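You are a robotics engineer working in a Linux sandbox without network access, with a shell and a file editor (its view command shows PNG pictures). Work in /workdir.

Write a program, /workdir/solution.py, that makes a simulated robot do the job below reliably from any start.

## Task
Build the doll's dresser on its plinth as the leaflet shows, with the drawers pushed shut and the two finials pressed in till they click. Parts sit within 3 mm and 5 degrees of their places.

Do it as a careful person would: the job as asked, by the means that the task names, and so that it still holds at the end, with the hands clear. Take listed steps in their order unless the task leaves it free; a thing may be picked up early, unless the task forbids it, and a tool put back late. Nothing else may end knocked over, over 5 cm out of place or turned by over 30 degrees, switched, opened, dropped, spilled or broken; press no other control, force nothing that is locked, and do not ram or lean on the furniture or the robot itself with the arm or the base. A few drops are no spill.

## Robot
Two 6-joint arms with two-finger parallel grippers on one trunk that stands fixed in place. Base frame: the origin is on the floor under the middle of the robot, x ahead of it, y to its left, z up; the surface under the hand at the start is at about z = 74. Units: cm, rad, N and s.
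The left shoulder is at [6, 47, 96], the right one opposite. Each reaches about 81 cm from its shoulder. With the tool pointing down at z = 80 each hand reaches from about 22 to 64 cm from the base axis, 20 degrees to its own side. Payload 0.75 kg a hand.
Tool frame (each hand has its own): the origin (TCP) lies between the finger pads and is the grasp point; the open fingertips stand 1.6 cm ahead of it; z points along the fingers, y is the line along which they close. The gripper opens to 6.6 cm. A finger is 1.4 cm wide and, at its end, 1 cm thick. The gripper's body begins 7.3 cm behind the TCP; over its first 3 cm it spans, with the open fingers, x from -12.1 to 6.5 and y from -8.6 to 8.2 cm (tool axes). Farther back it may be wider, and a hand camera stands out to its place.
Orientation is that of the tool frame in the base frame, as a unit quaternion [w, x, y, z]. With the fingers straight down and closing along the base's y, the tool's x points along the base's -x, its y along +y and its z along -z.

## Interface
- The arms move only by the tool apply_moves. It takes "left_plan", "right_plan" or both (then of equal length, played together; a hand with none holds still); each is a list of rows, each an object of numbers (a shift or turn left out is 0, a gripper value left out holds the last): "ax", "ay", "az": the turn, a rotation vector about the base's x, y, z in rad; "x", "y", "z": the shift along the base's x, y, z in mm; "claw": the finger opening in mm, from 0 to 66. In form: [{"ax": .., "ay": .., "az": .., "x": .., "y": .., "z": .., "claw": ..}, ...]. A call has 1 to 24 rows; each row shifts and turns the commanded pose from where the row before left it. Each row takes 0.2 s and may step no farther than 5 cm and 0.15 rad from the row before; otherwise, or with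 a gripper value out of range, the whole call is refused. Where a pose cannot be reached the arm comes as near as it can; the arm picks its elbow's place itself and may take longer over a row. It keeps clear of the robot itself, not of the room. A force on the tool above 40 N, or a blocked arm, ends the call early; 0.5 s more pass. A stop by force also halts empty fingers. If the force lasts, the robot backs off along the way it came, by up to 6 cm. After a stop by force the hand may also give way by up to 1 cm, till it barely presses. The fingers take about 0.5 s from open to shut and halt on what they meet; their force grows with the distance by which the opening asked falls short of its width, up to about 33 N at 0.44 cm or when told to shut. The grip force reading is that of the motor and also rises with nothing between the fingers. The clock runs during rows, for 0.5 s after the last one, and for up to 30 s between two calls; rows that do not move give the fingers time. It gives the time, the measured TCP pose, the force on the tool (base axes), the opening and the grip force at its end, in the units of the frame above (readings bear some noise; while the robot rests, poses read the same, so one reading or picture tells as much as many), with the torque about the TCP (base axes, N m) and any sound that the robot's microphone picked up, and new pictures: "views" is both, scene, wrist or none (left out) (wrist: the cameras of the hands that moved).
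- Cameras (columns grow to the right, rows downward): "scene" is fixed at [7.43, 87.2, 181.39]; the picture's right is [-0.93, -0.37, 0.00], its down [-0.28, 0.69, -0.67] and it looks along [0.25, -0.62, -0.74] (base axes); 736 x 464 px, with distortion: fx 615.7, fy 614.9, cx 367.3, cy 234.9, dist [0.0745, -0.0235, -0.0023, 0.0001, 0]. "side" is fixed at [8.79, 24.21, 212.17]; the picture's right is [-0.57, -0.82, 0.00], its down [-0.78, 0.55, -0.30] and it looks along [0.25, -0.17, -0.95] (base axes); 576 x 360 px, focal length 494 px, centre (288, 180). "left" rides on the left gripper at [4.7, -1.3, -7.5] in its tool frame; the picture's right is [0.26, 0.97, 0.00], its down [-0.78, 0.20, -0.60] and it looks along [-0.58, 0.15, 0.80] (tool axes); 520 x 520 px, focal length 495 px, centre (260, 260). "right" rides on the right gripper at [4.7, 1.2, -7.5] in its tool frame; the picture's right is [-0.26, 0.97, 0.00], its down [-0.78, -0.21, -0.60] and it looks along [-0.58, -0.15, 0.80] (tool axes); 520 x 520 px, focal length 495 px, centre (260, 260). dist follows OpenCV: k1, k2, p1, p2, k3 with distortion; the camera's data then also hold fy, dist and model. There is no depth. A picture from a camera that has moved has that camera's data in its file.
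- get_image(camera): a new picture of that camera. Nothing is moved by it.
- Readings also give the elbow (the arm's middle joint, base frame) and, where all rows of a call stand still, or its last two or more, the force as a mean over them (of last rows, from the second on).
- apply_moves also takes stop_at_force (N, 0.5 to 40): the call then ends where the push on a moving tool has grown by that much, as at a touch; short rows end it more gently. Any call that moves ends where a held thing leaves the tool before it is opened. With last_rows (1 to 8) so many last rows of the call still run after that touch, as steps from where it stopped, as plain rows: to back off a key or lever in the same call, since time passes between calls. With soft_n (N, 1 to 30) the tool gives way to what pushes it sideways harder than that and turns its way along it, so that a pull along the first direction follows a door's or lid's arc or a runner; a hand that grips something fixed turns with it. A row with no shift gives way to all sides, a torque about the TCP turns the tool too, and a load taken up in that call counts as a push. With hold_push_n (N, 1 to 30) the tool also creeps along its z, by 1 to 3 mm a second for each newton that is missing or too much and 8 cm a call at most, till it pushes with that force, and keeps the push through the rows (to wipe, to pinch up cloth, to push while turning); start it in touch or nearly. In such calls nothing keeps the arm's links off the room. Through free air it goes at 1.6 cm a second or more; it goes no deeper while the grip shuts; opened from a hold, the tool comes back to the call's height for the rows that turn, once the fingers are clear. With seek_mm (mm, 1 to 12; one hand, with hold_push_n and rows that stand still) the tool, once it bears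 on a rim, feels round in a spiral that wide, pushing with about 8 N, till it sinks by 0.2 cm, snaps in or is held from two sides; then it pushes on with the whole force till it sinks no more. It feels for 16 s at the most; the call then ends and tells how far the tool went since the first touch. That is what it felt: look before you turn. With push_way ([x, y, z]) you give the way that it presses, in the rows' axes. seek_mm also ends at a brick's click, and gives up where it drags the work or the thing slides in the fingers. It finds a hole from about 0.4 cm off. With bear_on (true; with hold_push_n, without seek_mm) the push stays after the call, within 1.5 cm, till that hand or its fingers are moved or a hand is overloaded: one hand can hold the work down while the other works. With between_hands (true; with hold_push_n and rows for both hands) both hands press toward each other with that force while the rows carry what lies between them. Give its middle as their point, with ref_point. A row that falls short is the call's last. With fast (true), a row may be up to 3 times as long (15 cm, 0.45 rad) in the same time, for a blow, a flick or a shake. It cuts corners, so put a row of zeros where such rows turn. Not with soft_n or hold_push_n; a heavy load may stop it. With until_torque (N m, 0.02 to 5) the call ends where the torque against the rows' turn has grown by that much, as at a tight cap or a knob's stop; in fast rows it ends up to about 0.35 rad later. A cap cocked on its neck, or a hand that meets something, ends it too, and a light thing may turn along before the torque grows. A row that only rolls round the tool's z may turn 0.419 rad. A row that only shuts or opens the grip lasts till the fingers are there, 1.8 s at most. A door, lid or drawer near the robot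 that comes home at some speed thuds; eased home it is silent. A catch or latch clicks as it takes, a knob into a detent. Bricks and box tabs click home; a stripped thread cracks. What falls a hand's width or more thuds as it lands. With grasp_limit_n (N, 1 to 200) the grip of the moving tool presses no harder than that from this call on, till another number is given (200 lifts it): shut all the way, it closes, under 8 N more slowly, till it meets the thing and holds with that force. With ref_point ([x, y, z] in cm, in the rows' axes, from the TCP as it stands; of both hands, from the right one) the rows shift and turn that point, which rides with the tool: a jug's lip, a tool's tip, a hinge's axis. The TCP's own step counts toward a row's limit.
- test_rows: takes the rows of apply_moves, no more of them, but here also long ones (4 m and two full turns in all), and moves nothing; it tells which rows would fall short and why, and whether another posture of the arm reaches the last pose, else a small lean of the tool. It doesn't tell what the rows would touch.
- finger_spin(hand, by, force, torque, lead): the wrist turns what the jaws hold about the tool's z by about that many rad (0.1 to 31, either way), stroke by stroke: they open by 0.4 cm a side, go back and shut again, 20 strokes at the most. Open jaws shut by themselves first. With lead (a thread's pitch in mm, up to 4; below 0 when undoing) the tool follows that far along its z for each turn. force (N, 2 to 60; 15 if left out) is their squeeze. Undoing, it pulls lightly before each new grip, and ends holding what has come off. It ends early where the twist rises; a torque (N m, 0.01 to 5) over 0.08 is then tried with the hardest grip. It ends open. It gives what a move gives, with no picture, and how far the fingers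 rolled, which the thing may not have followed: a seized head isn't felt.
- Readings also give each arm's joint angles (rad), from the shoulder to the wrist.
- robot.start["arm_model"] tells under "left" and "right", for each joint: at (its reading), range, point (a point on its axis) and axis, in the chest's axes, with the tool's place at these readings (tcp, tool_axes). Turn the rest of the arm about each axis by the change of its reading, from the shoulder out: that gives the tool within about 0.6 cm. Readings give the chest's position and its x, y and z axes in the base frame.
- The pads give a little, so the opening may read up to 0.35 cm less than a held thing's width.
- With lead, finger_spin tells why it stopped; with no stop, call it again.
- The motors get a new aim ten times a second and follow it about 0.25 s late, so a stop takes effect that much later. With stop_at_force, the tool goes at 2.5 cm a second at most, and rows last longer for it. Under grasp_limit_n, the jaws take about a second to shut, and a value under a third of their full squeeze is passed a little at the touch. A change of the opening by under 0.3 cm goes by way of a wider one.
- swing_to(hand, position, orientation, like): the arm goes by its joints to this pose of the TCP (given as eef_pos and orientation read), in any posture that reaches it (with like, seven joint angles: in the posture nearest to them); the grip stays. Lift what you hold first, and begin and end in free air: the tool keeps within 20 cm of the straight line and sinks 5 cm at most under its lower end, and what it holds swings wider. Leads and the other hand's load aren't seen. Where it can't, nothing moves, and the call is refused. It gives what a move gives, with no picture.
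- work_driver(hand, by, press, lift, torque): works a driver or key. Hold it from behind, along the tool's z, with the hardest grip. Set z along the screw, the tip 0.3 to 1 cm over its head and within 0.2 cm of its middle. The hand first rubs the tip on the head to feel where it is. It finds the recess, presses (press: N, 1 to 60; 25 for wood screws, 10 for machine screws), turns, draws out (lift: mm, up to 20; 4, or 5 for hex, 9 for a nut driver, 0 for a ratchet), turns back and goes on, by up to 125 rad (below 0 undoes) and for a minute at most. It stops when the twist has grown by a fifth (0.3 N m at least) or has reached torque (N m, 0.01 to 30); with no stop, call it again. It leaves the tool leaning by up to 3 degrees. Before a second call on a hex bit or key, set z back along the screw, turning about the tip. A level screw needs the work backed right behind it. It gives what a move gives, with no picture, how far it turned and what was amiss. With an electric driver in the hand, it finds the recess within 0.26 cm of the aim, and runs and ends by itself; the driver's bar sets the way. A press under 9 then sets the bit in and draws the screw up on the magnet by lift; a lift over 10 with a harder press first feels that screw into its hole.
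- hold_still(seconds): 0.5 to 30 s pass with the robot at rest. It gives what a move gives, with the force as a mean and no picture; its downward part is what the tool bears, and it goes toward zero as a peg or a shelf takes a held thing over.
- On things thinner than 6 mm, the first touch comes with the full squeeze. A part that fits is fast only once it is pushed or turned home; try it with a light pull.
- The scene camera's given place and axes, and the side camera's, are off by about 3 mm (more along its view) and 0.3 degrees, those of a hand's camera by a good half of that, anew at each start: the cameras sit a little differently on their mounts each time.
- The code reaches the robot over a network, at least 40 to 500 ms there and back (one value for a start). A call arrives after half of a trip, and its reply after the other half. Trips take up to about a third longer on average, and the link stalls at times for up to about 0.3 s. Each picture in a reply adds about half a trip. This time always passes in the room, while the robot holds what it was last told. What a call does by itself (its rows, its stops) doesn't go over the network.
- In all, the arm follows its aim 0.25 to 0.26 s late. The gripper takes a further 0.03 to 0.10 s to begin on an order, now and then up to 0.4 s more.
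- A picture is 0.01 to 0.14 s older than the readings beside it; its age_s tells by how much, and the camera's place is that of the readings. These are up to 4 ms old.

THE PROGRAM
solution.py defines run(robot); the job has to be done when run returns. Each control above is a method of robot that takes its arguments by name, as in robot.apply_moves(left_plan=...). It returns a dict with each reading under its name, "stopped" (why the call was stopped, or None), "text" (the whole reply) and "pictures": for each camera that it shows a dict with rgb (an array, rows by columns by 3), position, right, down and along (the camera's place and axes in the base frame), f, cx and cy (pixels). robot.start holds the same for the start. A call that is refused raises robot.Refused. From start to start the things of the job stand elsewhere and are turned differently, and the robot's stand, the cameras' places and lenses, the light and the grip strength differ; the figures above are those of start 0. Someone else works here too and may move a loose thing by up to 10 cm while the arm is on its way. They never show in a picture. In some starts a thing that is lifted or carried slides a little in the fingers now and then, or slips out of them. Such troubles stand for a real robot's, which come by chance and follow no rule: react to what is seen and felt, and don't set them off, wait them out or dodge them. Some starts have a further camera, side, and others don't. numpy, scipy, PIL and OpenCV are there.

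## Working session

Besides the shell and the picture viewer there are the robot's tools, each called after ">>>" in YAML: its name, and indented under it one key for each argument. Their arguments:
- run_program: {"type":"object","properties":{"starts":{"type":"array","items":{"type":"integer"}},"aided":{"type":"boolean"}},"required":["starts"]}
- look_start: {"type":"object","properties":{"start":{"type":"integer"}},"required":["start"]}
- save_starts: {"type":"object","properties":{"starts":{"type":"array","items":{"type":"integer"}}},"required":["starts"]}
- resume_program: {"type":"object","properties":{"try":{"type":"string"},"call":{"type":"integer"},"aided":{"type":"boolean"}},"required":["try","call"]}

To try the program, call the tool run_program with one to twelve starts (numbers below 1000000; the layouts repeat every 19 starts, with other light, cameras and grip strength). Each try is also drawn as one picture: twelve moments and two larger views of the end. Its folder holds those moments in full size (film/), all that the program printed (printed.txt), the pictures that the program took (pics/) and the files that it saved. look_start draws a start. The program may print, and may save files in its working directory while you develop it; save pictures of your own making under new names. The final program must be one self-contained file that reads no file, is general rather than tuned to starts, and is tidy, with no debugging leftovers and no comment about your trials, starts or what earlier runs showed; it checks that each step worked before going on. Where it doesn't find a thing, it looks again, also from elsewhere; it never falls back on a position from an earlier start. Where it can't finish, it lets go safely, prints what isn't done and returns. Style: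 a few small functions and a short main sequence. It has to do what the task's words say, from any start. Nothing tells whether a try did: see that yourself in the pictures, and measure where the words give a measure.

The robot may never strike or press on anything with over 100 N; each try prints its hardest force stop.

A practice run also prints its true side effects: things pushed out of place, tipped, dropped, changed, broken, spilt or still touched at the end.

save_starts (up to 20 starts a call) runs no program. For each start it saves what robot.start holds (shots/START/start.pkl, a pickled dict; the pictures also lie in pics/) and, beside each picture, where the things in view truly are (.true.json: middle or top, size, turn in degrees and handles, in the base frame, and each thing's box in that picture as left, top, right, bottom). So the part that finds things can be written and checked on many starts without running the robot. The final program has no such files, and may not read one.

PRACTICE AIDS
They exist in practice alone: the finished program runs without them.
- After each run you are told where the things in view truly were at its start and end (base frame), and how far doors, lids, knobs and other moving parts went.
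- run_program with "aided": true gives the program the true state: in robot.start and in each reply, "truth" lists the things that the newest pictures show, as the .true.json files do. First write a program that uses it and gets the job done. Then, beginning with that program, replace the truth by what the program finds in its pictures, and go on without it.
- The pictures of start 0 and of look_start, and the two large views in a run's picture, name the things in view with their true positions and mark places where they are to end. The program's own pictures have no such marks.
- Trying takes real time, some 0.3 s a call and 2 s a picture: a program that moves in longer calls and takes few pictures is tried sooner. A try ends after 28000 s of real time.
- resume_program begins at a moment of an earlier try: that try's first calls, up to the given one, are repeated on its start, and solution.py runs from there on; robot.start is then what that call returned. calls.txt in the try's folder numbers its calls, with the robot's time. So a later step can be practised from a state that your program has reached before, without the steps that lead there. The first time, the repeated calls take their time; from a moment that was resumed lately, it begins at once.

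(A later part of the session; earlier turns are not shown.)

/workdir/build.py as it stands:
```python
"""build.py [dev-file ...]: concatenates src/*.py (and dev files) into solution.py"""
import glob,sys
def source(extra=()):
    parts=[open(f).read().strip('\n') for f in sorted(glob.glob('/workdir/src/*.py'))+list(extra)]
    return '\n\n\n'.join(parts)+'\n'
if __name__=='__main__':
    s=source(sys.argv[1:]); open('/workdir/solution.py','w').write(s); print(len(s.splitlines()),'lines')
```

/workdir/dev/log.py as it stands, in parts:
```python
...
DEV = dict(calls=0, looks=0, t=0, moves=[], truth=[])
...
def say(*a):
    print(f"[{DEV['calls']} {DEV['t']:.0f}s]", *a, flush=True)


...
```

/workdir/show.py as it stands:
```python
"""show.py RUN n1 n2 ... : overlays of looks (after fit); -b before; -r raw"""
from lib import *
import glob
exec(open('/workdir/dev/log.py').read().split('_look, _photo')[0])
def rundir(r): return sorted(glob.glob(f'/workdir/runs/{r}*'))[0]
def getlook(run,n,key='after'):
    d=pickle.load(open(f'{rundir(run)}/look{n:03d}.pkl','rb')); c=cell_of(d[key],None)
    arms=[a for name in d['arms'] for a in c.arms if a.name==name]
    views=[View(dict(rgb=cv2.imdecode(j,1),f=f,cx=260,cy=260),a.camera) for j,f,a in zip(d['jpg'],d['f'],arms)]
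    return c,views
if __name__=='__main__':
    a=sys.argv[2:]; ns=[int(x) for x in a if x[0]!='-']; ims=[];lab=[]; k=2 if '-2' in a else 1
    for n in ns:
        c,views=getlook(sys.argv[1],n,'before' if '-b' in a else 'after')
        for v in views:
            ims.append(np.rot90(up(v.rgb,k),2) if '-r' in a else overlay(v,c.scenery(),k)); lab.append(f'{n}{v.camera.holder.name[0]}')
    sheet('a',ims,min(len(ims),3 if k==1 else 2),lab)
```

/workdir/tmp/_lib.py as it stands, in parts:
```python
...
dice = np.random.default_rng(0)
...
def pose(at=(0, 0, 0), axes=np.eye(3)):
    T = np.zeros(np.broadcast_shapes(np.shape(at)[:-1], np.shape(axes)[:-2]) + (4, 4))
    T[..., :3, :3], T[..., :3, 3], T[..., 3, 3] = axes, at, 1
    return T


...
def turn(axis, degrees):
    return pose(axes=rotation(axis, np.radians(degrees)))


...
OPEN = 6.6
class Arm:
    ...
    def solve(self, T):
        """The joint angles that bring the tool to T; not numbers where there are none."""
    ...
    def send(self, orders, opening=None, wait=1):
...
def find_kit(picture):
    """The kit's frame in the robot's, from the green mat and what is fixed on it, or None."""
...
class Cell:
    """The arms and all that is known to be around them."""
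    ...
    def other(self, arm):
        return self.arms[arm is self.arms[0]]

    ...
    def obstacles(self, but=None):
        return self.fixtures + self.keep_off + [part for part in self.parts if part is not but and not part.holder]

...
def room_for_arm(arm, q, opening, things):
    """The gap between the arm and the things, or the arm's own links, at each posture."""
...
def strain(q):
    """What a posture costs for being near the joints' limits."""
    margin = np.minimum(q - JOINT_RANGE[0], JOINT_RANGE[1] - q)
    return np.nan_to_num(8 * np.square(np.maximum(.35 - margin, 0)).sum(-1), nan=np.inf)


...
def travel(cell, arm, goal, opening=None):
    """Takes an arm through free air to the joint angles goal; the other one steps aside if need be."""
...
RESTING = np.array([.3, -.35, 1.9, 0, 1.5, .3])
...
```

View /workdir/tmp/a.png

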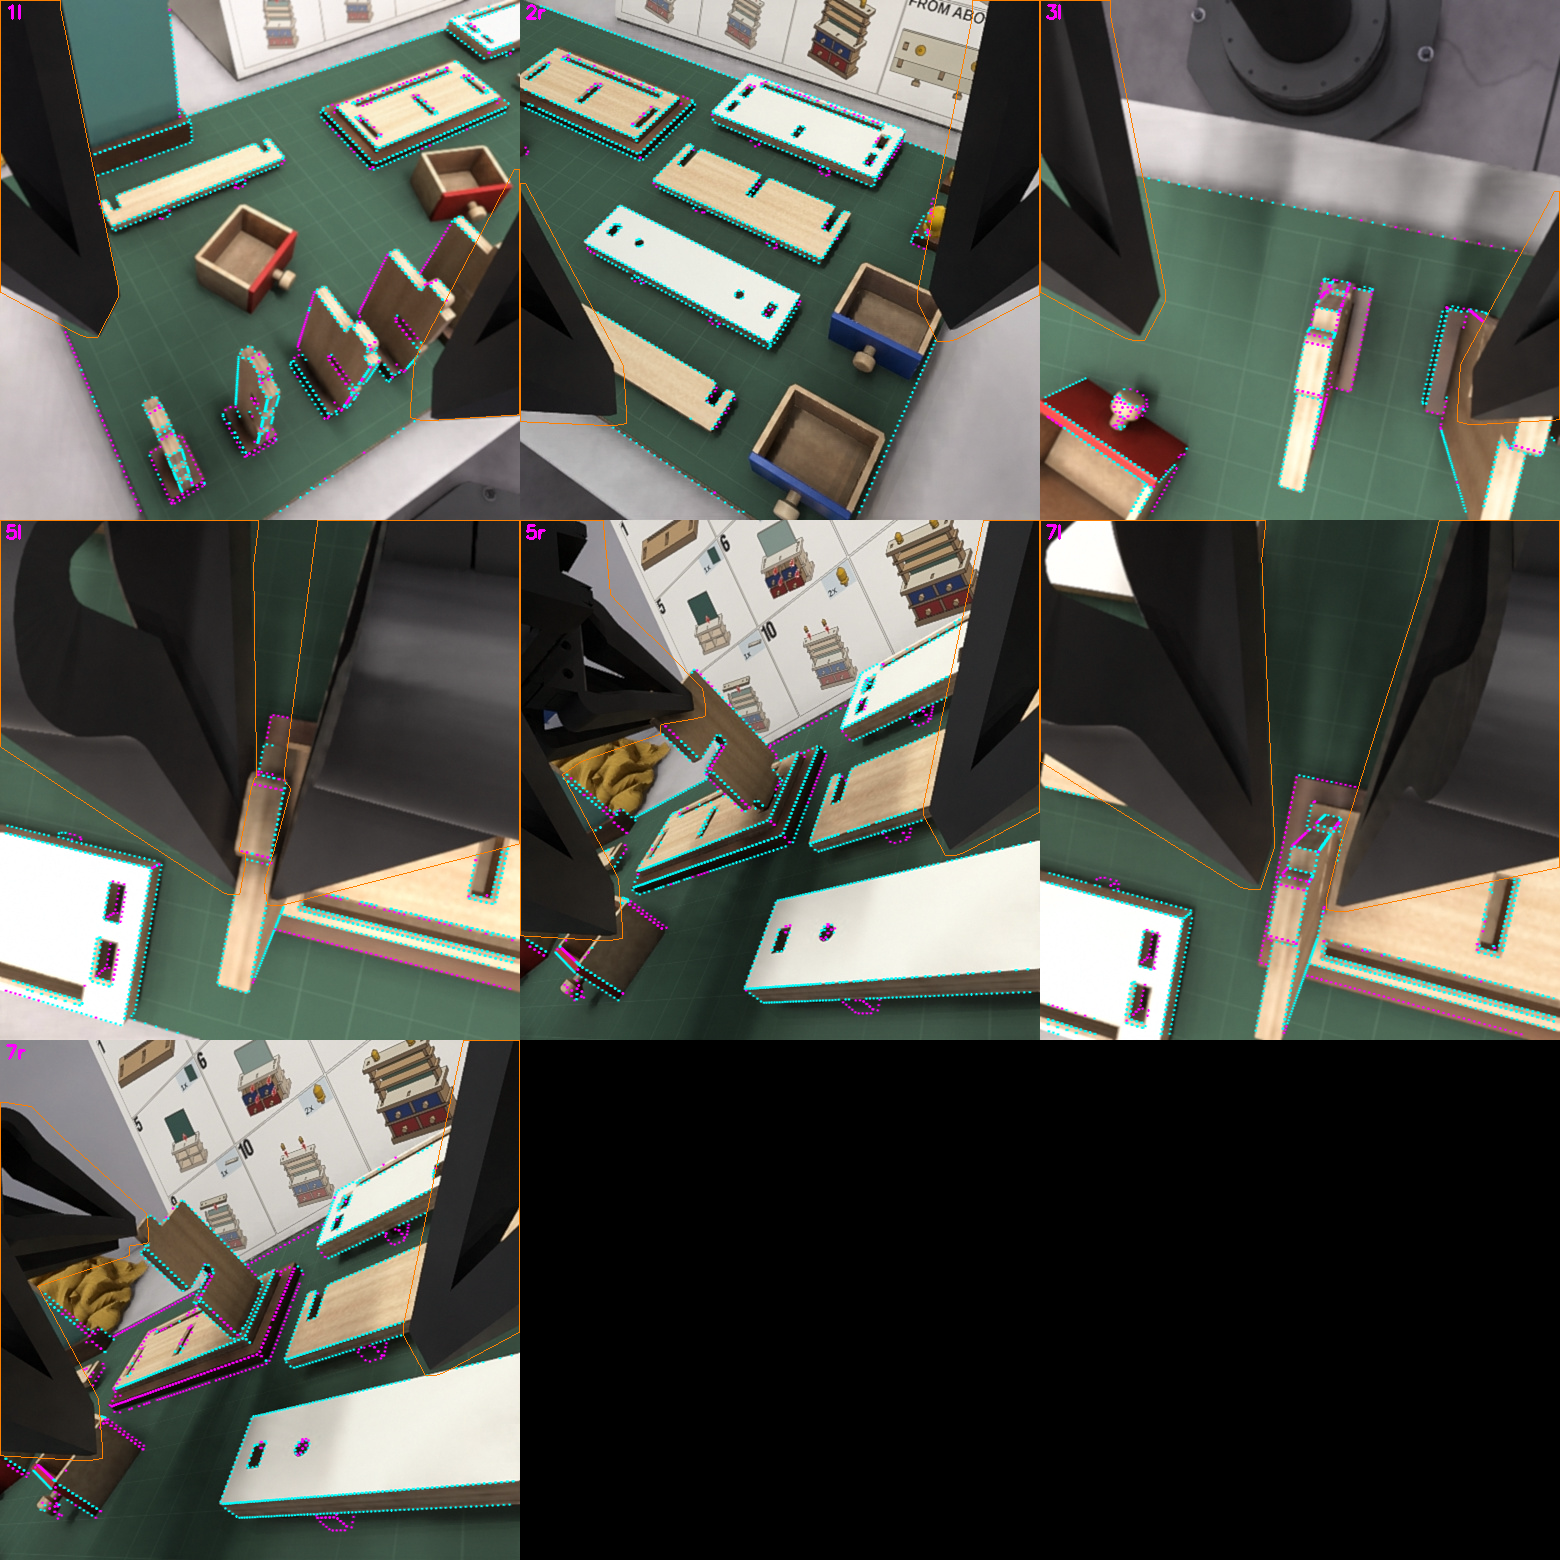

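```bash
cd /workdir; cat > dev/x.py <<'E'
def dev_run(robot):
    DEV['loud'] = 0
    cell = Cell(robot, find_kit(robot.start["pictures"]["scene"]))
    data = []
    for arm in cell.arms:
        travel(cell, cell.other(arm), RESTING)
        n = 0
        while n < 16:
            T = pose((dice.uniform(-18, 2), -arm.sign * dice.uniform(-6, 28), dice.uniform(12, 22))) @ turn(Z, dice.uniform(-60, 60)) @ turn(Y, 180 - dice.uniform(0, 90)) @ turn(Z, dice.uniform(-180, 180))
            q = arm.solve(T)
            if not strain(q) < .3 or room_for_arm(arm, q[None], OPEN, cell.obstacles())[0] < 3: continue
            n += 1
            try:
                travel(cell, arm, q)
                centre = arm.order.copy()
                for k in range(7):
                    size = dice.choice([.6, 1, 1.5])
                    side = dice.choice([-1, 1], 6)
                    order = arm.reading - (0, .02, .014, 0, .002, 0) + side * (np.array([.007, .02, .014, .005, .003, .005]) + dice.uniform(0, .012, 6) * size)
                    count = dice.choice([1, 2, 4])
                    o0, r0 = arm.order, arm.reading
                    rep = arm.send(np.linspace(o0, order, count + 1)[1:])
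                    data.append((arm.name, r0, o0, order, arm.reading, count, rep[arm.name + '_ft_force'], rep[arm.name + '_torque']))
            except Mishap as e:
                say(e)
    pickle.dump(data, open('fr.pkl', 'wb'))
E
python3 build.py dev/log.py dev/x.py
```

```text
1547 lines
```

>>> run_program:
  starts: [1,2,3]

```text
start 1: the program ran to its end; ended at 595 s after 293 calls; force stops 0; side effects: none; picture: runs/007_start1/film.png
truly, at the start (base frame, cm): cupboard side middle [32.7, 20.0, 81.1], turned -90.0 degrees; cupboard side middle [32.7, 24.7, 81.1], turned -90.0 degrees; cupboard side middle [32.7, 29.4, 81.1], turned -90.0 degrees; drawer shelf middle [45.5, -10.7, 77.6], turned -90.0 degrees; dresser worktop middle [54.2, -10.7, 77.8], turned -90.0 degrees; back panel middle [55.8, 33.0, 85.0], turned -90.0 degrees; red doll drawer middle [38.9, 13.7, 78.0], turned 41.0 degrees; red doll drawer middle [43.4, 28.6, 78.0], turned 104.0 degrees; blue doll drawer middle [38.4, 2.2, 78.0], turned 56.0 degrees; blue doll drawer middle [31.5, -23.3, 78.0], turned -90.0 degrees; rack side middle [32.4, 34.5, 81.6], turned -90.0 degrees; rack side middle [32.4, 39.0, 81.6], turned -90.0 degrees; plate shelf middle [31.5, -10.7, 77.6], turned -90.0 degrees; plate shelf middle [49.9, 29.0, 77.6], turned -90.0 degrees; cornice middle [38.0, -10.7, 77.8], turned -90.0 degrees; finial middle [49.5, -23.3, 78.3], turned -90.0 degrees
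truly, at the end (base frame, cm): cupboard side middle [32.7, 20.0, 81.1], turned -90.0 degrees; cupboard side middle [32.7, 24.7, 81.1], turned -90.0 degrees; cupboard side middle [32.7, 29.4, 81.1], turned -90.0 degrees; drawer shelf middle [45.5, -10.7, 77.6], turned -90.0 degrees; dresser worktop middle [54.2, -10.7, 77.8], turned -90.0 degrees; back panel middle [55.8, 33.0, 85.0], turned -90.0 degrees; red doll drawer middle [38.9, 13.7, 78.0], turned 41.0 degrees; red doll drawer middle [43.4, 28.6, 78.0], turned 104.0 degrees; blue doll drawer middle [38.4, 2.2, 78.0], turned 56.0 degrees; blue doll drawer middle [31.5, -23.3, 78.0], turned -90.0 degrees; rack side middle [32.4, 34.5, 81.6], turned -90.0 degrees; rack side middle [32.4, 39.0, 81.6], turned -90.0 degrees; plate shelf middle [31.5, -10.7, 77.6], turned -90.0 degrees; plate shelf middle [49.9, 29.0, 77.6], turned -90.0 degrees; cornice middle [38.0, -10.7, 77.8], turned -90.0 degrees; finial middle [49.5, -23.3, 78.3], turned -90.0 degrees
[293 595s] real 479 cpu 8

start 2: the program ran to its end; ended at 498 s after 280 calls; force stops 0; side effects: none; picture: runs/007_start2/film.png
truly, at the start (base frame, cm): cupboard side middle [32.7, 15.0, 81.1], turned -90.0 degrees; cupboard side middle [32.7, 19.7, 81.1], turned -90.0 degrees; cupboard side middle [32.7, 24.4, 81.1], turned -90.0 degrees; drawer shelf middle [45.5, -15.7, 77.6], turned -90.0 degrees; dresser worktop middle [54.2, -15.7, 77.8], turned -90.0 degrees; back panel middle [55.8, 28.0, 85.0], turned -90.0 degrees; red doll drawer middle [37.1, 7.7, 78.0], turned 8.0 degrees; red doll drawer middle [39.8, 31.4, 78.0], turned 120.0 degrees; blue doll drawer middle [43.9, -27.6, 78.0], turned -105.0 degrees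; blue doll drawer middle [30.6, -27.6, 78.0], turned 75.0 degrees; rack side middle [32.4, 29.5, 81.6], turned -90.0 degrees; rack side middle [32.4, 34.0, 81.6], turned -90.0 degrees; plate shelf middle [31.5, -15.7, 77.6], turned -90.0 degrees; plate shelf middle [49.9, 24.0, 77.6], turned -90.0 degrees; cornice middle [38.0, -15.7, 77.8], turned -90.0 degrees; finial middle [49.5, -28.3, 78.3], turned -90.0 degrees
truly, at the end (base frame, cm): cupboard side middle [32.7, 15.0, 81.1], turned -90.0 degrees; cupboard side middle [32.7, 19.7, 81.1], turned -90.0 degrees; cupboard side middle [32.7, 24.4, 81.1], turned -90.0 degrees; drawer shelf middle [45.5, -15.7, 77.6], turned -90.0 degrees; dresser worktop middle [54.2, -15.7, 77.8], turned -90.0 degrees; back panel middle [55.8, 28.0, 85.0], turned -90.0 degrees; red doll drawer middle [37.1, 7.7, 78.0], turned 8.0 degrees; red doll drawer middle [39.8, 31.4, 78.0], turned 120.0 degrees; blue doll drawer middle [43.9, -27.6, 78.0], turned -105.0 degrees; blue doll drawer middle [30.6, -27.6, 78.0], turned 75.0 degrees; rack side middle [32.4, 29.5, 81.6], turned -90.0 degrees; rack side middle [32.4, 34.0, 81.6], turned -90.0 degrees; plate shelf middle [31.5, -15.7, 77.6], turned -90.0 degrees; plate shelf middle [49.9, 24.0, 77.6], turned -90.0 degrees; cornice middle [38.0, -15.7, 77.8], turned -90.0 degrees; finial middle [49.5, -28.3, 78.3], turned -90.0 degrees
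[280 498s] real 418 cpu 6

start 3: the program ran to its end; ended at 670 s after 294 calls; force stops 0; side effects: none; picture: runs/007_start3/film.png
truly, at the start (base frame, cm): cupboard side middle [37.7, 25.0, 81.1], turned -90.0 degrees; cupboard side middle [37.7, 29.7, 81.1], turned -90.0 degrees; cupboard side middle [37.7, 34.4, 81.1], turned -90.0 degrees; drawer shelf middle [50.5, -5.7, 77.6], turned -90.0 degrees; dresser worktop middle [59.2, -5.7, 77.8], turned -90.0 degrees; back panel middle [60.8, 38.0, 85.0], turned -90.0 degrees; red doll drawer middle [38.2, 8.0, 78.0], turned -173.0 degrees; red doll drawer middle [47.5, 41.3, 78.0], turned -117.0 degrees; blue doll drawer middle [45.5, -18.3, 78.0], turned -90.0 degrees; blue doll drawer middle [36.5, -18.3, 78.0], turned -90.0 degrees; rack side middle [37.4, 39.5, 81.6], turned -90.0 degrees; rack side middle [37.4, 44.0, 81.6], turned -90.0 degrees; plate shelf middle [36.5, -5.7, 77.6], turned -90.0 degrees; plate shelf middle [54.9, 34.0, 77.6], turned -90.0 degrees; cornice middle [43.0, -5.7, 77.8], turned -90.0 degrees; finial middle [54.5, -18.3, 78.3], turned -90.0 degrees
truly, at the end (base frame, cm): cupboard side middle [37.7, 25.0, 81.1], turned -90.0 degrees; cupboard side middle [37.7, 29.7, 81.1], turned -90.0 degrees; cupboard side middle [37.7, 34.4, 81.1], turned -90.0 degrees; drawer shelf middle [50.5, -5.7, 77.6], turned -90.0 degrees; dresser worktop middle [59.2, -5.7, 77.8], turned -90.0 degrees; back panel middle [60.8, 38.0, 85.0], turned -90.0 degrees; red doll drawer middle [38.2, 8.0, 78.0], turned -173.0 degrees; red doll drawer middle [47.5, 41.3, 78.0], turned -117.0 degrees; blue doll drawer middle [45.5, -18.3, 78.0], turned -90.0 degrees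; blue doll drawer middle [36.5, -18.3, 78.0], turned -90.0 degrees; rack side middle [37.4, 39.5, 81.6], turned -90.0 degrees; rack side middle [37.4, 44.0, 81.6], turned -90.0 degrees; plate shelf middle [36.5, -5.7, 77.6], turned -90.0 degrees; plate shelf middle [54.9, 34.0, 77.6], turned -90.0 degrees; cornice middle [43.0, -5.7, 77.8], turned -90.0 degrees; finial middle [54.5, -18.3, 78.3], turned -90.0 degrees
[294 670s] real 542 cpu 5
```

```bash
cd /workdir && ls && wc -l src/*.py dev/*.py lib.py show.py build.py && cat src/a_math.py src/b_shapes.py src/c_things.py
```

```text
an1.py
an2.py
an3.py
ba.py
build.py
dev
dims.py
fing.py
kin.py
lib.py
mksurvey.py
model0.py
pics
runs
shots
show.py
solution.py
src
start0
survey1.py
tmp
tools.py
vis0.py
   63 src/a_math.py
  201 src/b_shapes.py
   68 src/c_things.py
  158 src/d_arm.py
  200 src/e_vision.py
  154 src/f_cell.py
  172 src/g_room.py
  162 src/h_plan.py
  160 src/i_skills.py
   24 src/j_main.py
  157 dev/log.py
   26 dev/x.py
   20 lib.py
   17 show.py
    7 build.py
 1589 total
"""Builds the doll's dresser. Units: cm, rad, N. Poses are 4 x 4 matrices in the kit's frame:
origin on the mat under the plinth, x towards the dresser's back, y to the left, z up."""
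import collections
import functools
import itertools

import cv2
import numpy as np
from scipy.linalg import block_diag
from scipy.sparse.csgraph import dijkstra
from scipy.spatial.transform import Rotation

inv, norm = np.linalg.inv, np.linalg.norm
X, Y, Z = np.eye(3)
dice = np.random.default_rng(0)


class Mishap(Exception):
    """A step went otherwise than planned; it is begun again from what the cameras show."""


# ---------------------------------------------------------------- poses

def pose(at=(0, 0, 0), axes=np.eye(3)):
    T = np.zeros(np.broadcast_shapes(np.shape(at)[:-1], np.shape(axes)[:-2]) + (4, 4))
    T[..., :3, :3], T[..., :3, 3], T[..., 3, 3] = axes, at, 1
    return T


def shift(x=0, y=0, z=0):
    return pose((x, y, z))


def rotation(axis, angle):
    cross, angle = np.cross(np.eye(3), axis), np.asarray(angle)[..., None, None]
    return np.eye(3) + np.sin(angle) * cross + (1 - np.cos(angle)) * (cross @ cross)


def turn(axis, degrees):
    return pose(axes=rotation(axis, np.radians(degrees)))


def moved(T, step):
    """T shifted by step[:3] and turned about its own origin by the rotation vector step[3:]."""
    return pose(T[:3, 3] + step[:3], Rotation.from_rotvec(step[3:]).as_matrix() @ T[:3, :3])


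def step_to(A, B):
    """The step for which moved(A, step) is B."""
    return np.r_[B[:3, 3] - A[:3, 3], Rotation.from_matrix(B[:3, :3] @ A[:3, :3].T).as_rotvec()]


def place(T, points):
    return np.asarray(points) @ np.swapaxes(T[..., :3, :3], -1, -2) + (T[:, None, :3, 3] if T.ndim > 2 else T[:3, 3])


def unit(v):
    return v / np.maximum(norm(v, axis=-1, keepdims=True), 1e-9)


def spread(*sigmas):
    return np.diag(np.square(sigmas, dtype=float))



# ---------------------------------------------------------------- shapes

WOOD, WHITE, BROWN, GREEN, TEAL, RED, BLUE, GOLD, BLACK, PALE = np.array([
    (240, 205, 155), (250, 245, 230), (115, 75, 52), (72, 112, 80), (85, 150, 140),
    (200, 45, 45), (45, 70, 170), (235, 180, 30), (40, 38, 40), (215, 205, 200)], float)
POSTS = (-6.2, 0, 6.2)


def rectangle(x, y, half_x, half_y):
    return [(x + a * half_x, y + b * half_y) for a, b in ((-1, -1), (1, -1), (1, 1), (-1, 1))]


def circle(x, y, radius):
    return [(x + radius * np.cos(a), y + radius * np.sin(a)) for a in np.arange(12) * np.pi / 6]


def bevelled(corners):
    """An outline in which each corner given as (x, y, bevel) is cut off."""
    xy = np.array([c[:2] for c in corners], float)
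    outline = []
    for corner, here, before, after in zip(corners, xy, np.roll(xy, 1, 0), np.roll(xy, -1, 0)):
        outline += [here + corner[2] * unit(p - here) for p in (before, after)] if len(corner) > 2 else [here]
    return outline


def ring(outline, z):
    return np.c_[np.array(outline, float), np.full(len(outline), z)]


def band(low, high, colour):
    """The faces between two rings. A face is (its rings, its colour)."""
    return [([np.array([low[i - 1], low[i], high[i], high[i - 1]])], colour) for i in range(len(low))]


def board(corners, z0, z1, colour=WOOD, top=None, bottom=None, holes=()):
    """The faces of an outline raised from z0 to z1. A hole is (outline, upper bevel, lower bevel)."""
    outline = bevelled(corners)
    faces = band(ring(outline, z0), ring(outline, z1), colour)
    upper, lower = [ring(outline, z1)], [ring(outline, z0)[::-1]]
    for hole, above, below in holes:
        hole = np.array(hole)[::-1]
        rings = [ring(hole + wider * np.sign(hole - hole.mean(0)), z)
                 for wider, z in ((below, z0), (0, z0 + below), (0, z1 - above), (above, z1))]
        for low, high, shade in zip(rings, rings[1:], (.8, .55, .8)):
            faces += band(low, high, colour * shade) if high[0, 2] > low[0, 2] else []
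        upper.append(rings[-1])
        lower.append(rings[0][::-1])
    return faces + [(upper, colour if top is None else top), (lower, colour if bottom is None else bottom)]


def turned_on_lathe(profile, colour):
    rings = [ring(circle(0, 0, radius), z) for z, radius in profile]
    faces = [face for low, high in zip(rings, rings[1:]) for face in band(low, high, colour)]
    return faces + [([rings[0][::-1]], colour), ([rings[-1]], colour)]


def placed_faces(T, faces):
    return [([place(T, r) for r in rings], colour) for rings, colour in faces]


def box_faces(box, colour, top=None):
    x0, x1, y0, y1, z0, z1 = box
    return board([(x0, y0), (x1, y0), (x1, y1), (x0, y1)], z0, z1, colour, top)


def centred(x, y, half_x, half_y, z0, z1):
    return x - half_x, x + half_x, y - half_y, y + half_y, z0, z1


def skin(box, spacing):
    """Points all over the surface of a box (x0, x1, y0, y1, z0, z1)."""
    low, high = np.reshape(box, (3, 2)).T
    steps = [np.linspace(a, b, int(np.ceil((b - a) / spacing)) + 1) for a, b in zip(low, high)]
    points = np.array(list(itertools.product(*steps)))
    return points[(np.isclose(points, low) | np.isclose(points, high)).any(1)]


class Shape:
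    """Flat coloured faces for the cameras, and boxes for the planner."""

    def __init__(self, faces, boxes=()):
        self.rings = [rings for rings, _ in faces]
        self.colours = np.array([colour for _, colour in faces])
        self.normals = unit(np.array([np.cross(r[0], np.roll(r[0], -1, 0)).sum(0) for r in self.rings]))
        self.anchors = np.array([r[0][0] for r in self.rings])
        self.starts = np.vstack([r for rings in self.rings for r in rings])
        self.ends = np.vstack([np.roll(r, -1, 0) for rings in self.rings for r in rings])
        self.face_of = np.concatenate([np.full(len(r), i) for i, rings in enumerate(self.rings) for r in rings])
        self.low, self.high = self.starts.min(0), self.starts.max(0)
        self.boxes = np.reshape(boxes, (-1, 3, 2)).astype(float)

    def points(self):
        return np.vstack([skin(box, 1) for box in self.boxes])


def block_shape(colour, *boxes):
    return Shape([face for box in boxes for face in box_faces(box, colour)], boxes)


def notch(at, mouth, half=.33):
    return [(mouth, at + half, .15), (0, at + half), (0, at - half), (mouth, at - half, .15)]


def upright_shape(depth, height, foot, head, notches):
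    """A side: half its depth and height, the spans of its two tenons, the heights of its notches."""
    tip = height + .9
    corners = [(-depth, -height), (foot[0], -height), (foot[0], -tip, .15), (foot[1], -tip, .15),
               (foot[1], -height), (depth, -height), (depth, height), (head[1], height), (head[1], tip, .15),
               (head[0], tip, .15), (head[0], height), (-depth, height)]
    corners += [corner for at in notches for corner in notch(at, -depth, .345)]
    boxes = [centred(0, 0, depth, .3, -height, height), (*foot, -.3, .3, -tip, 0), (*head, -.3, .3, 0, tip)]
    return Shape(placed_faces(turn(X, 90), board(corners, -.3, .3)), boxes)


def shelf_shape(depth, notches):
    corners = [(-depth, -7.1), (depth, -7.1)] + [c for at in notches for c in notch(at, depth)[::-1]]
    return Shape(board(corners + [(depth, 7.1), (-depth, 7.1)], -.3, .3), [centred(0, 0, depth, 7.1, -.3, .3)])


def slab_shape(depth, length, height, top, holes):
    return Shape(board(rectangle(0, 0, depth, length), -height, height, top=top, holes=holes),
                 [centred(0, 0, depth, length, -height, height)])


def drawer_shape(colour):
    front, floor = centred(-1.4, 0, .2, 2.75, -1.53, 1.53), centred(.7, 0, 1.9, 2.45, -1.52, -1.23)
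    walls = board([(-1.2, -2.75), (2.9, -2.75, .2), (2.9, 2.75, .2), (-1.2, 2.75)], -1.53, 1.53,
                  holes=[(rectangle(.705, 0, 1.895, 2.45), 0, 0)])
    knob = turned_on_lathe([(-2.9, .6), (-2.8, .68), (-2.35, .68), (-2.2, .33), (-1.6, .33)], WOOD)
    boxes = [front, floor, (2.6, 2.9, -2.75, 2.75, -1.53, 1.53), centred(-2.25, 0, .65, .65, -.65, .65)]
    boxes += [centred(.85, y, 2.05, .15, -1.53, 1.53) for y in (-2.6, 2.6)]
    return Shape(box_faces(front, colour) + walls + box_faces(floor, .7 * WOOD) + placed_faces(turn(Y, 90), knob),
                 boxes)


def panel_shape():
    corners = [(*corner, .15) for corner in rectangle(0, 0, 8.5, 5.5)]
    return Shape(placed_faces(turn(Y, 90), board(corners, -.25, .25, top=TEAL, bottom=TEAL)),
                 [centred(0, 0, .25, 5.5, -8.5, 8.5)])


def finial_shape():
    profile = [(-1.6, .28), (-.7, .28), (-.7, .7), (-.4, .7), (-.3, .45), (0, .7), (.9, .7), (1.3, .45), (1.6, .1)]
    return Shape(turned_on_lathe(profile, GOLD), [centred(0, 0, .65, .65, -.7, 1.5), centred(0, 0, .28, .28, -1.6, 0)])


def mat_shape():
    """The mat with the tray and the holders that are fixed to it."""
    mat = (-21, 9, -34, 34, -1.8, 0)
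    holders = [centred(0, 0, 3.73, 7.92, 0, .78), centred(6.8, 25.5, .87, 6.13, 0, 2.18)]
    holders += [centred(-16.5, y, 1.95, .95, 0, 1.1) for y in (12.5, 17.2, 21.9)]
    holders += [centred(-16.6, y, 1.35, .95, 0, 1.1) for y in (27, 31.5)]
    holders += [centred(x, -30.8, 1, 1, 0, 1.1) for x in (.5, 4.45)]
    holders += [centred(x, y + side, depth, .4, 0, .8) for side in (-3.2, 3.2) for x, y, depth in (
        (-17.5, -18.2, 1.2), (-11, -18.2, 1.85), (-3.5, -18.2, 2.25), (5.2, -18.2, 2.9), (.9, 21.5, 1.2))]
    return Shape(box_faces(mat, .7 * WOOD, GREEN) + [f for box in holders for f in box_faces(box, BROWN)],
                 [mat] + holders)


def finger_ring(z):
    """The corners of a finger's section at z in the tool's frame; y counts from where it touches a held thing."""
    x0, x1, y0, y1 = [np.interp(z, (-7.3, -4.8, -3.6, 1.64), column) for column in (
        (-2.3, -3, -2.05, -.16), (1.9, 2.6, 1.82, .835), (.55, .55, .52, 0), (2.9, 2.9, 2.68, .207))]
    return ring([(x0, y0), (x1, y0), (x1, y1), (x0, y1)], z)


def finger_shape(side, *heights):
    rings = [(finger_ring(z) * (1, side, 1))[::side] for z in heights]
    faces = [face for low, high in zip(rings, rings[1:]) for face in band(low, high, BLACK)]
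    return Shape(faces + [([rings[-1]], BLACK)])


GROOVE = rectangle(2.235, 0, .28, 5.53)
SHAPES = {
    "mat": mat_shape(),
    "plinth": slab_shape(2.9, 7.1, .7, WOOD, [(rectangle(-.5, y, 1.32, .32), .11, 0) for y in POSTS]
                         + [(GROOVE, .11, 0)]),
    "cupboard side": upright_shape(2.25, 3.5, (-1.45, 1.15), (-1.75, -.35), [.025]),
    "drawer shelf": shelf_shape(2.25, POSTS),
    "worktop": slab_shape(2.9, 7.3, .5, WHITE, [(rectangle(-1.4, y, .72, .32), 0, .11) for y in POSTS]
                          + [(rectangle(.8, y, .72, .32), .11, 0) for y in POSTS[::2]] + [(GROOVE, .11, 0)]),
    "back panel": panel_shape(),
    "red drawer": drawer_shape(RED),
    "blue drawer": drawer_shape(BLUE),
    "rack side": upright_shape(1.2, 4, (-.7, .7), (-.5, .5), [1.55, -1.25]),
    "plate shelf": shelf_shape(1.2, POSTS[::2]),
    "cornice": slab_shape(1.85, 7.3, .5, WHITE, [(rectangle(0, y, .52, .32), 0, .11) for y in POSTS[::2]]
                          + [(circle(0, y, .32), 0, 0) for y in (-4, 4)]),
    "finial": finial_shape(),
    "table": block_shape(PALE, (-24, 40, -55, 55, -8, -1.8)),
    "leaflet": block_shape(PALE, (0, 30, -37, 17, 0, 40)),
    "platform": block_shape(BLACK, (-30, 19, -65, 65, 60, 83.5)),
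    "hand": block_shape(BLACK, (-3.1, 3, -7.8, 7.8, -9.8, -7.3), (-11.7, 2, -3, 3, -13.5, -9.1),
                        (-3.5, 3.5, -3.5, 3.5, -23, -13), (4.5, 6.1, -2.2, 2.2, -9, -7.7)),
    **{("fingertip", side): finger_shape(side, -1.5, 1.64) for side in (-1, 1)},
    **{("finger", side): finger_shape(side, -7.3, -4.8, -3.6, -1.5) for side in (-1, 1)},
}


# ---------------------------------------------------------------- things and steps

SETTLED = spread(.015, .015, .01, .002, .002, .002)
IN_HOLDER = spread(.1, .1, .02, .015, .015, .02)
LET_GO = spread(.2, .2, .1, .03, .03, .04)
GRIPPED = spread(.2, .06, .2, .02, .06, .02)
ADRIFT = spread(.6, .6, .3, .05, .05, .15)


class Thing:
    """Its pose is in the kit's frame or, while an arm holds it, in that tool's; doubt is the pose's covariance."""

    def __init__(self, name, at, doubt=None, holder=None):
        self.name, self.pose, self.doubt, self.holder = name, at, doubt, holder
        self.goal = self.width = None
        self.edges_in_view = self.edges_found = 0

    @property
    def shape(self):
        return SHAPES[self.name]

    @property
    def where(self):
        return self.holder.where @ self.pose if self.holder else self.pose

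    @property
    def seen(self):
        return self.edges_found > max(12, .45 * self.edges_in_view)

    @property
    def missed(self):
        return self.edges_in_view > 30 and self.edges_found < .35 * self.edges_in_view

    def twists(self):
        return np.kron(np.eye(2), self.holder.where[:3, :3] if self.holder else np.eye(3))

    def nudge(self, step):
        self.pose = moved(self.pose, step)

    def pass_to(self, holder, doubt):
        self.pose = inv(holder.where) @ self.where if holder else self.where
        self.holder, self.doubt = holder, doubt


HOLDERS = [("plinth", 0, 0, .7), ("drawer shelf", -3.5, -18.2, 1.1), ("worktop", 5.2, -18.2, 1.3),
           ("back panel", 6.8, 25.5, 8.5), ("cornice", -11, -18.2, 1.3),
           *[("cupboard side", -16.35, y, 4.6) for y in (12.5, 17.2, 21.9)],
           *[("rack side", -16.6, y, 5.1) for y in (27, 31.5)],
           *[("plate shelf", x, y, 1.1) for x, y in ((-17.5, -18.2), (.9, 21.5))],
           *[("finial", x, -30.8, 1.8) for x in (.5, 4.45)]]

# A part goes in along `way` and meets its mates at each gate, a distance before its goal.
# The fingers let go `short` of the goal, and a fingertip pushes it home at `spot` on the part.
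Step = collections.namedtuple("Step", "name goal way mates gates short spot")
STEPS = [
    *[Step("cupboard side", shift(-.35, y, 4.9), -Z, ["plinth"], [.9], 0, (.8, 0, 3.5)) for y in POSTS],
    Step("drawer shelf", shift(-.35, 0, 4.92), X, ["cupboard side"], [4.5, 2.25], 0, (-2.25, 0, 0)),
    Step("worktop", shift(0, 0, 8.9), -Z, ["cupboard side"], [.9], 0, (0, 0, .5)),
    Step("back panel", shift(2.235, 0, 9), -Z, ["worktop"], [8.9, 4.7, .9], 0, (0, 0, 8.5)),
    *[Step(name, shift(-1, y, z), X, ["cupboard side"], [4.8], 1.8, (-2.9, 0, 0))
      for name, z in (("red drawer", 2.93), ("blue drawer", 6.75)) for y in (-3.1, 3.1)],
    *[Step("rack side", shift(.8, y, 13.4), -Z, ["worktop"], [.9], 0, (0, 0, 4.9)) for y in POSTS[::2]],
    *[Step("plate shelf", shift(.8, 0, z), X, ["rack side"], [2.4, 1.2], 0, (-1.2, 0, 0)) for z in (12.15, 14.95)],
    Step("cornice", shift(.8, 0, 17.9), -Z, ["rack side"], [.9], 0, (0, 0, .5)),
    *[Step("finial", shift(.8, y, 19.1), -Z, ["cornice"], [.9], 0, (0, 0, 1.6)) for y in (-4, 4)],
]
```

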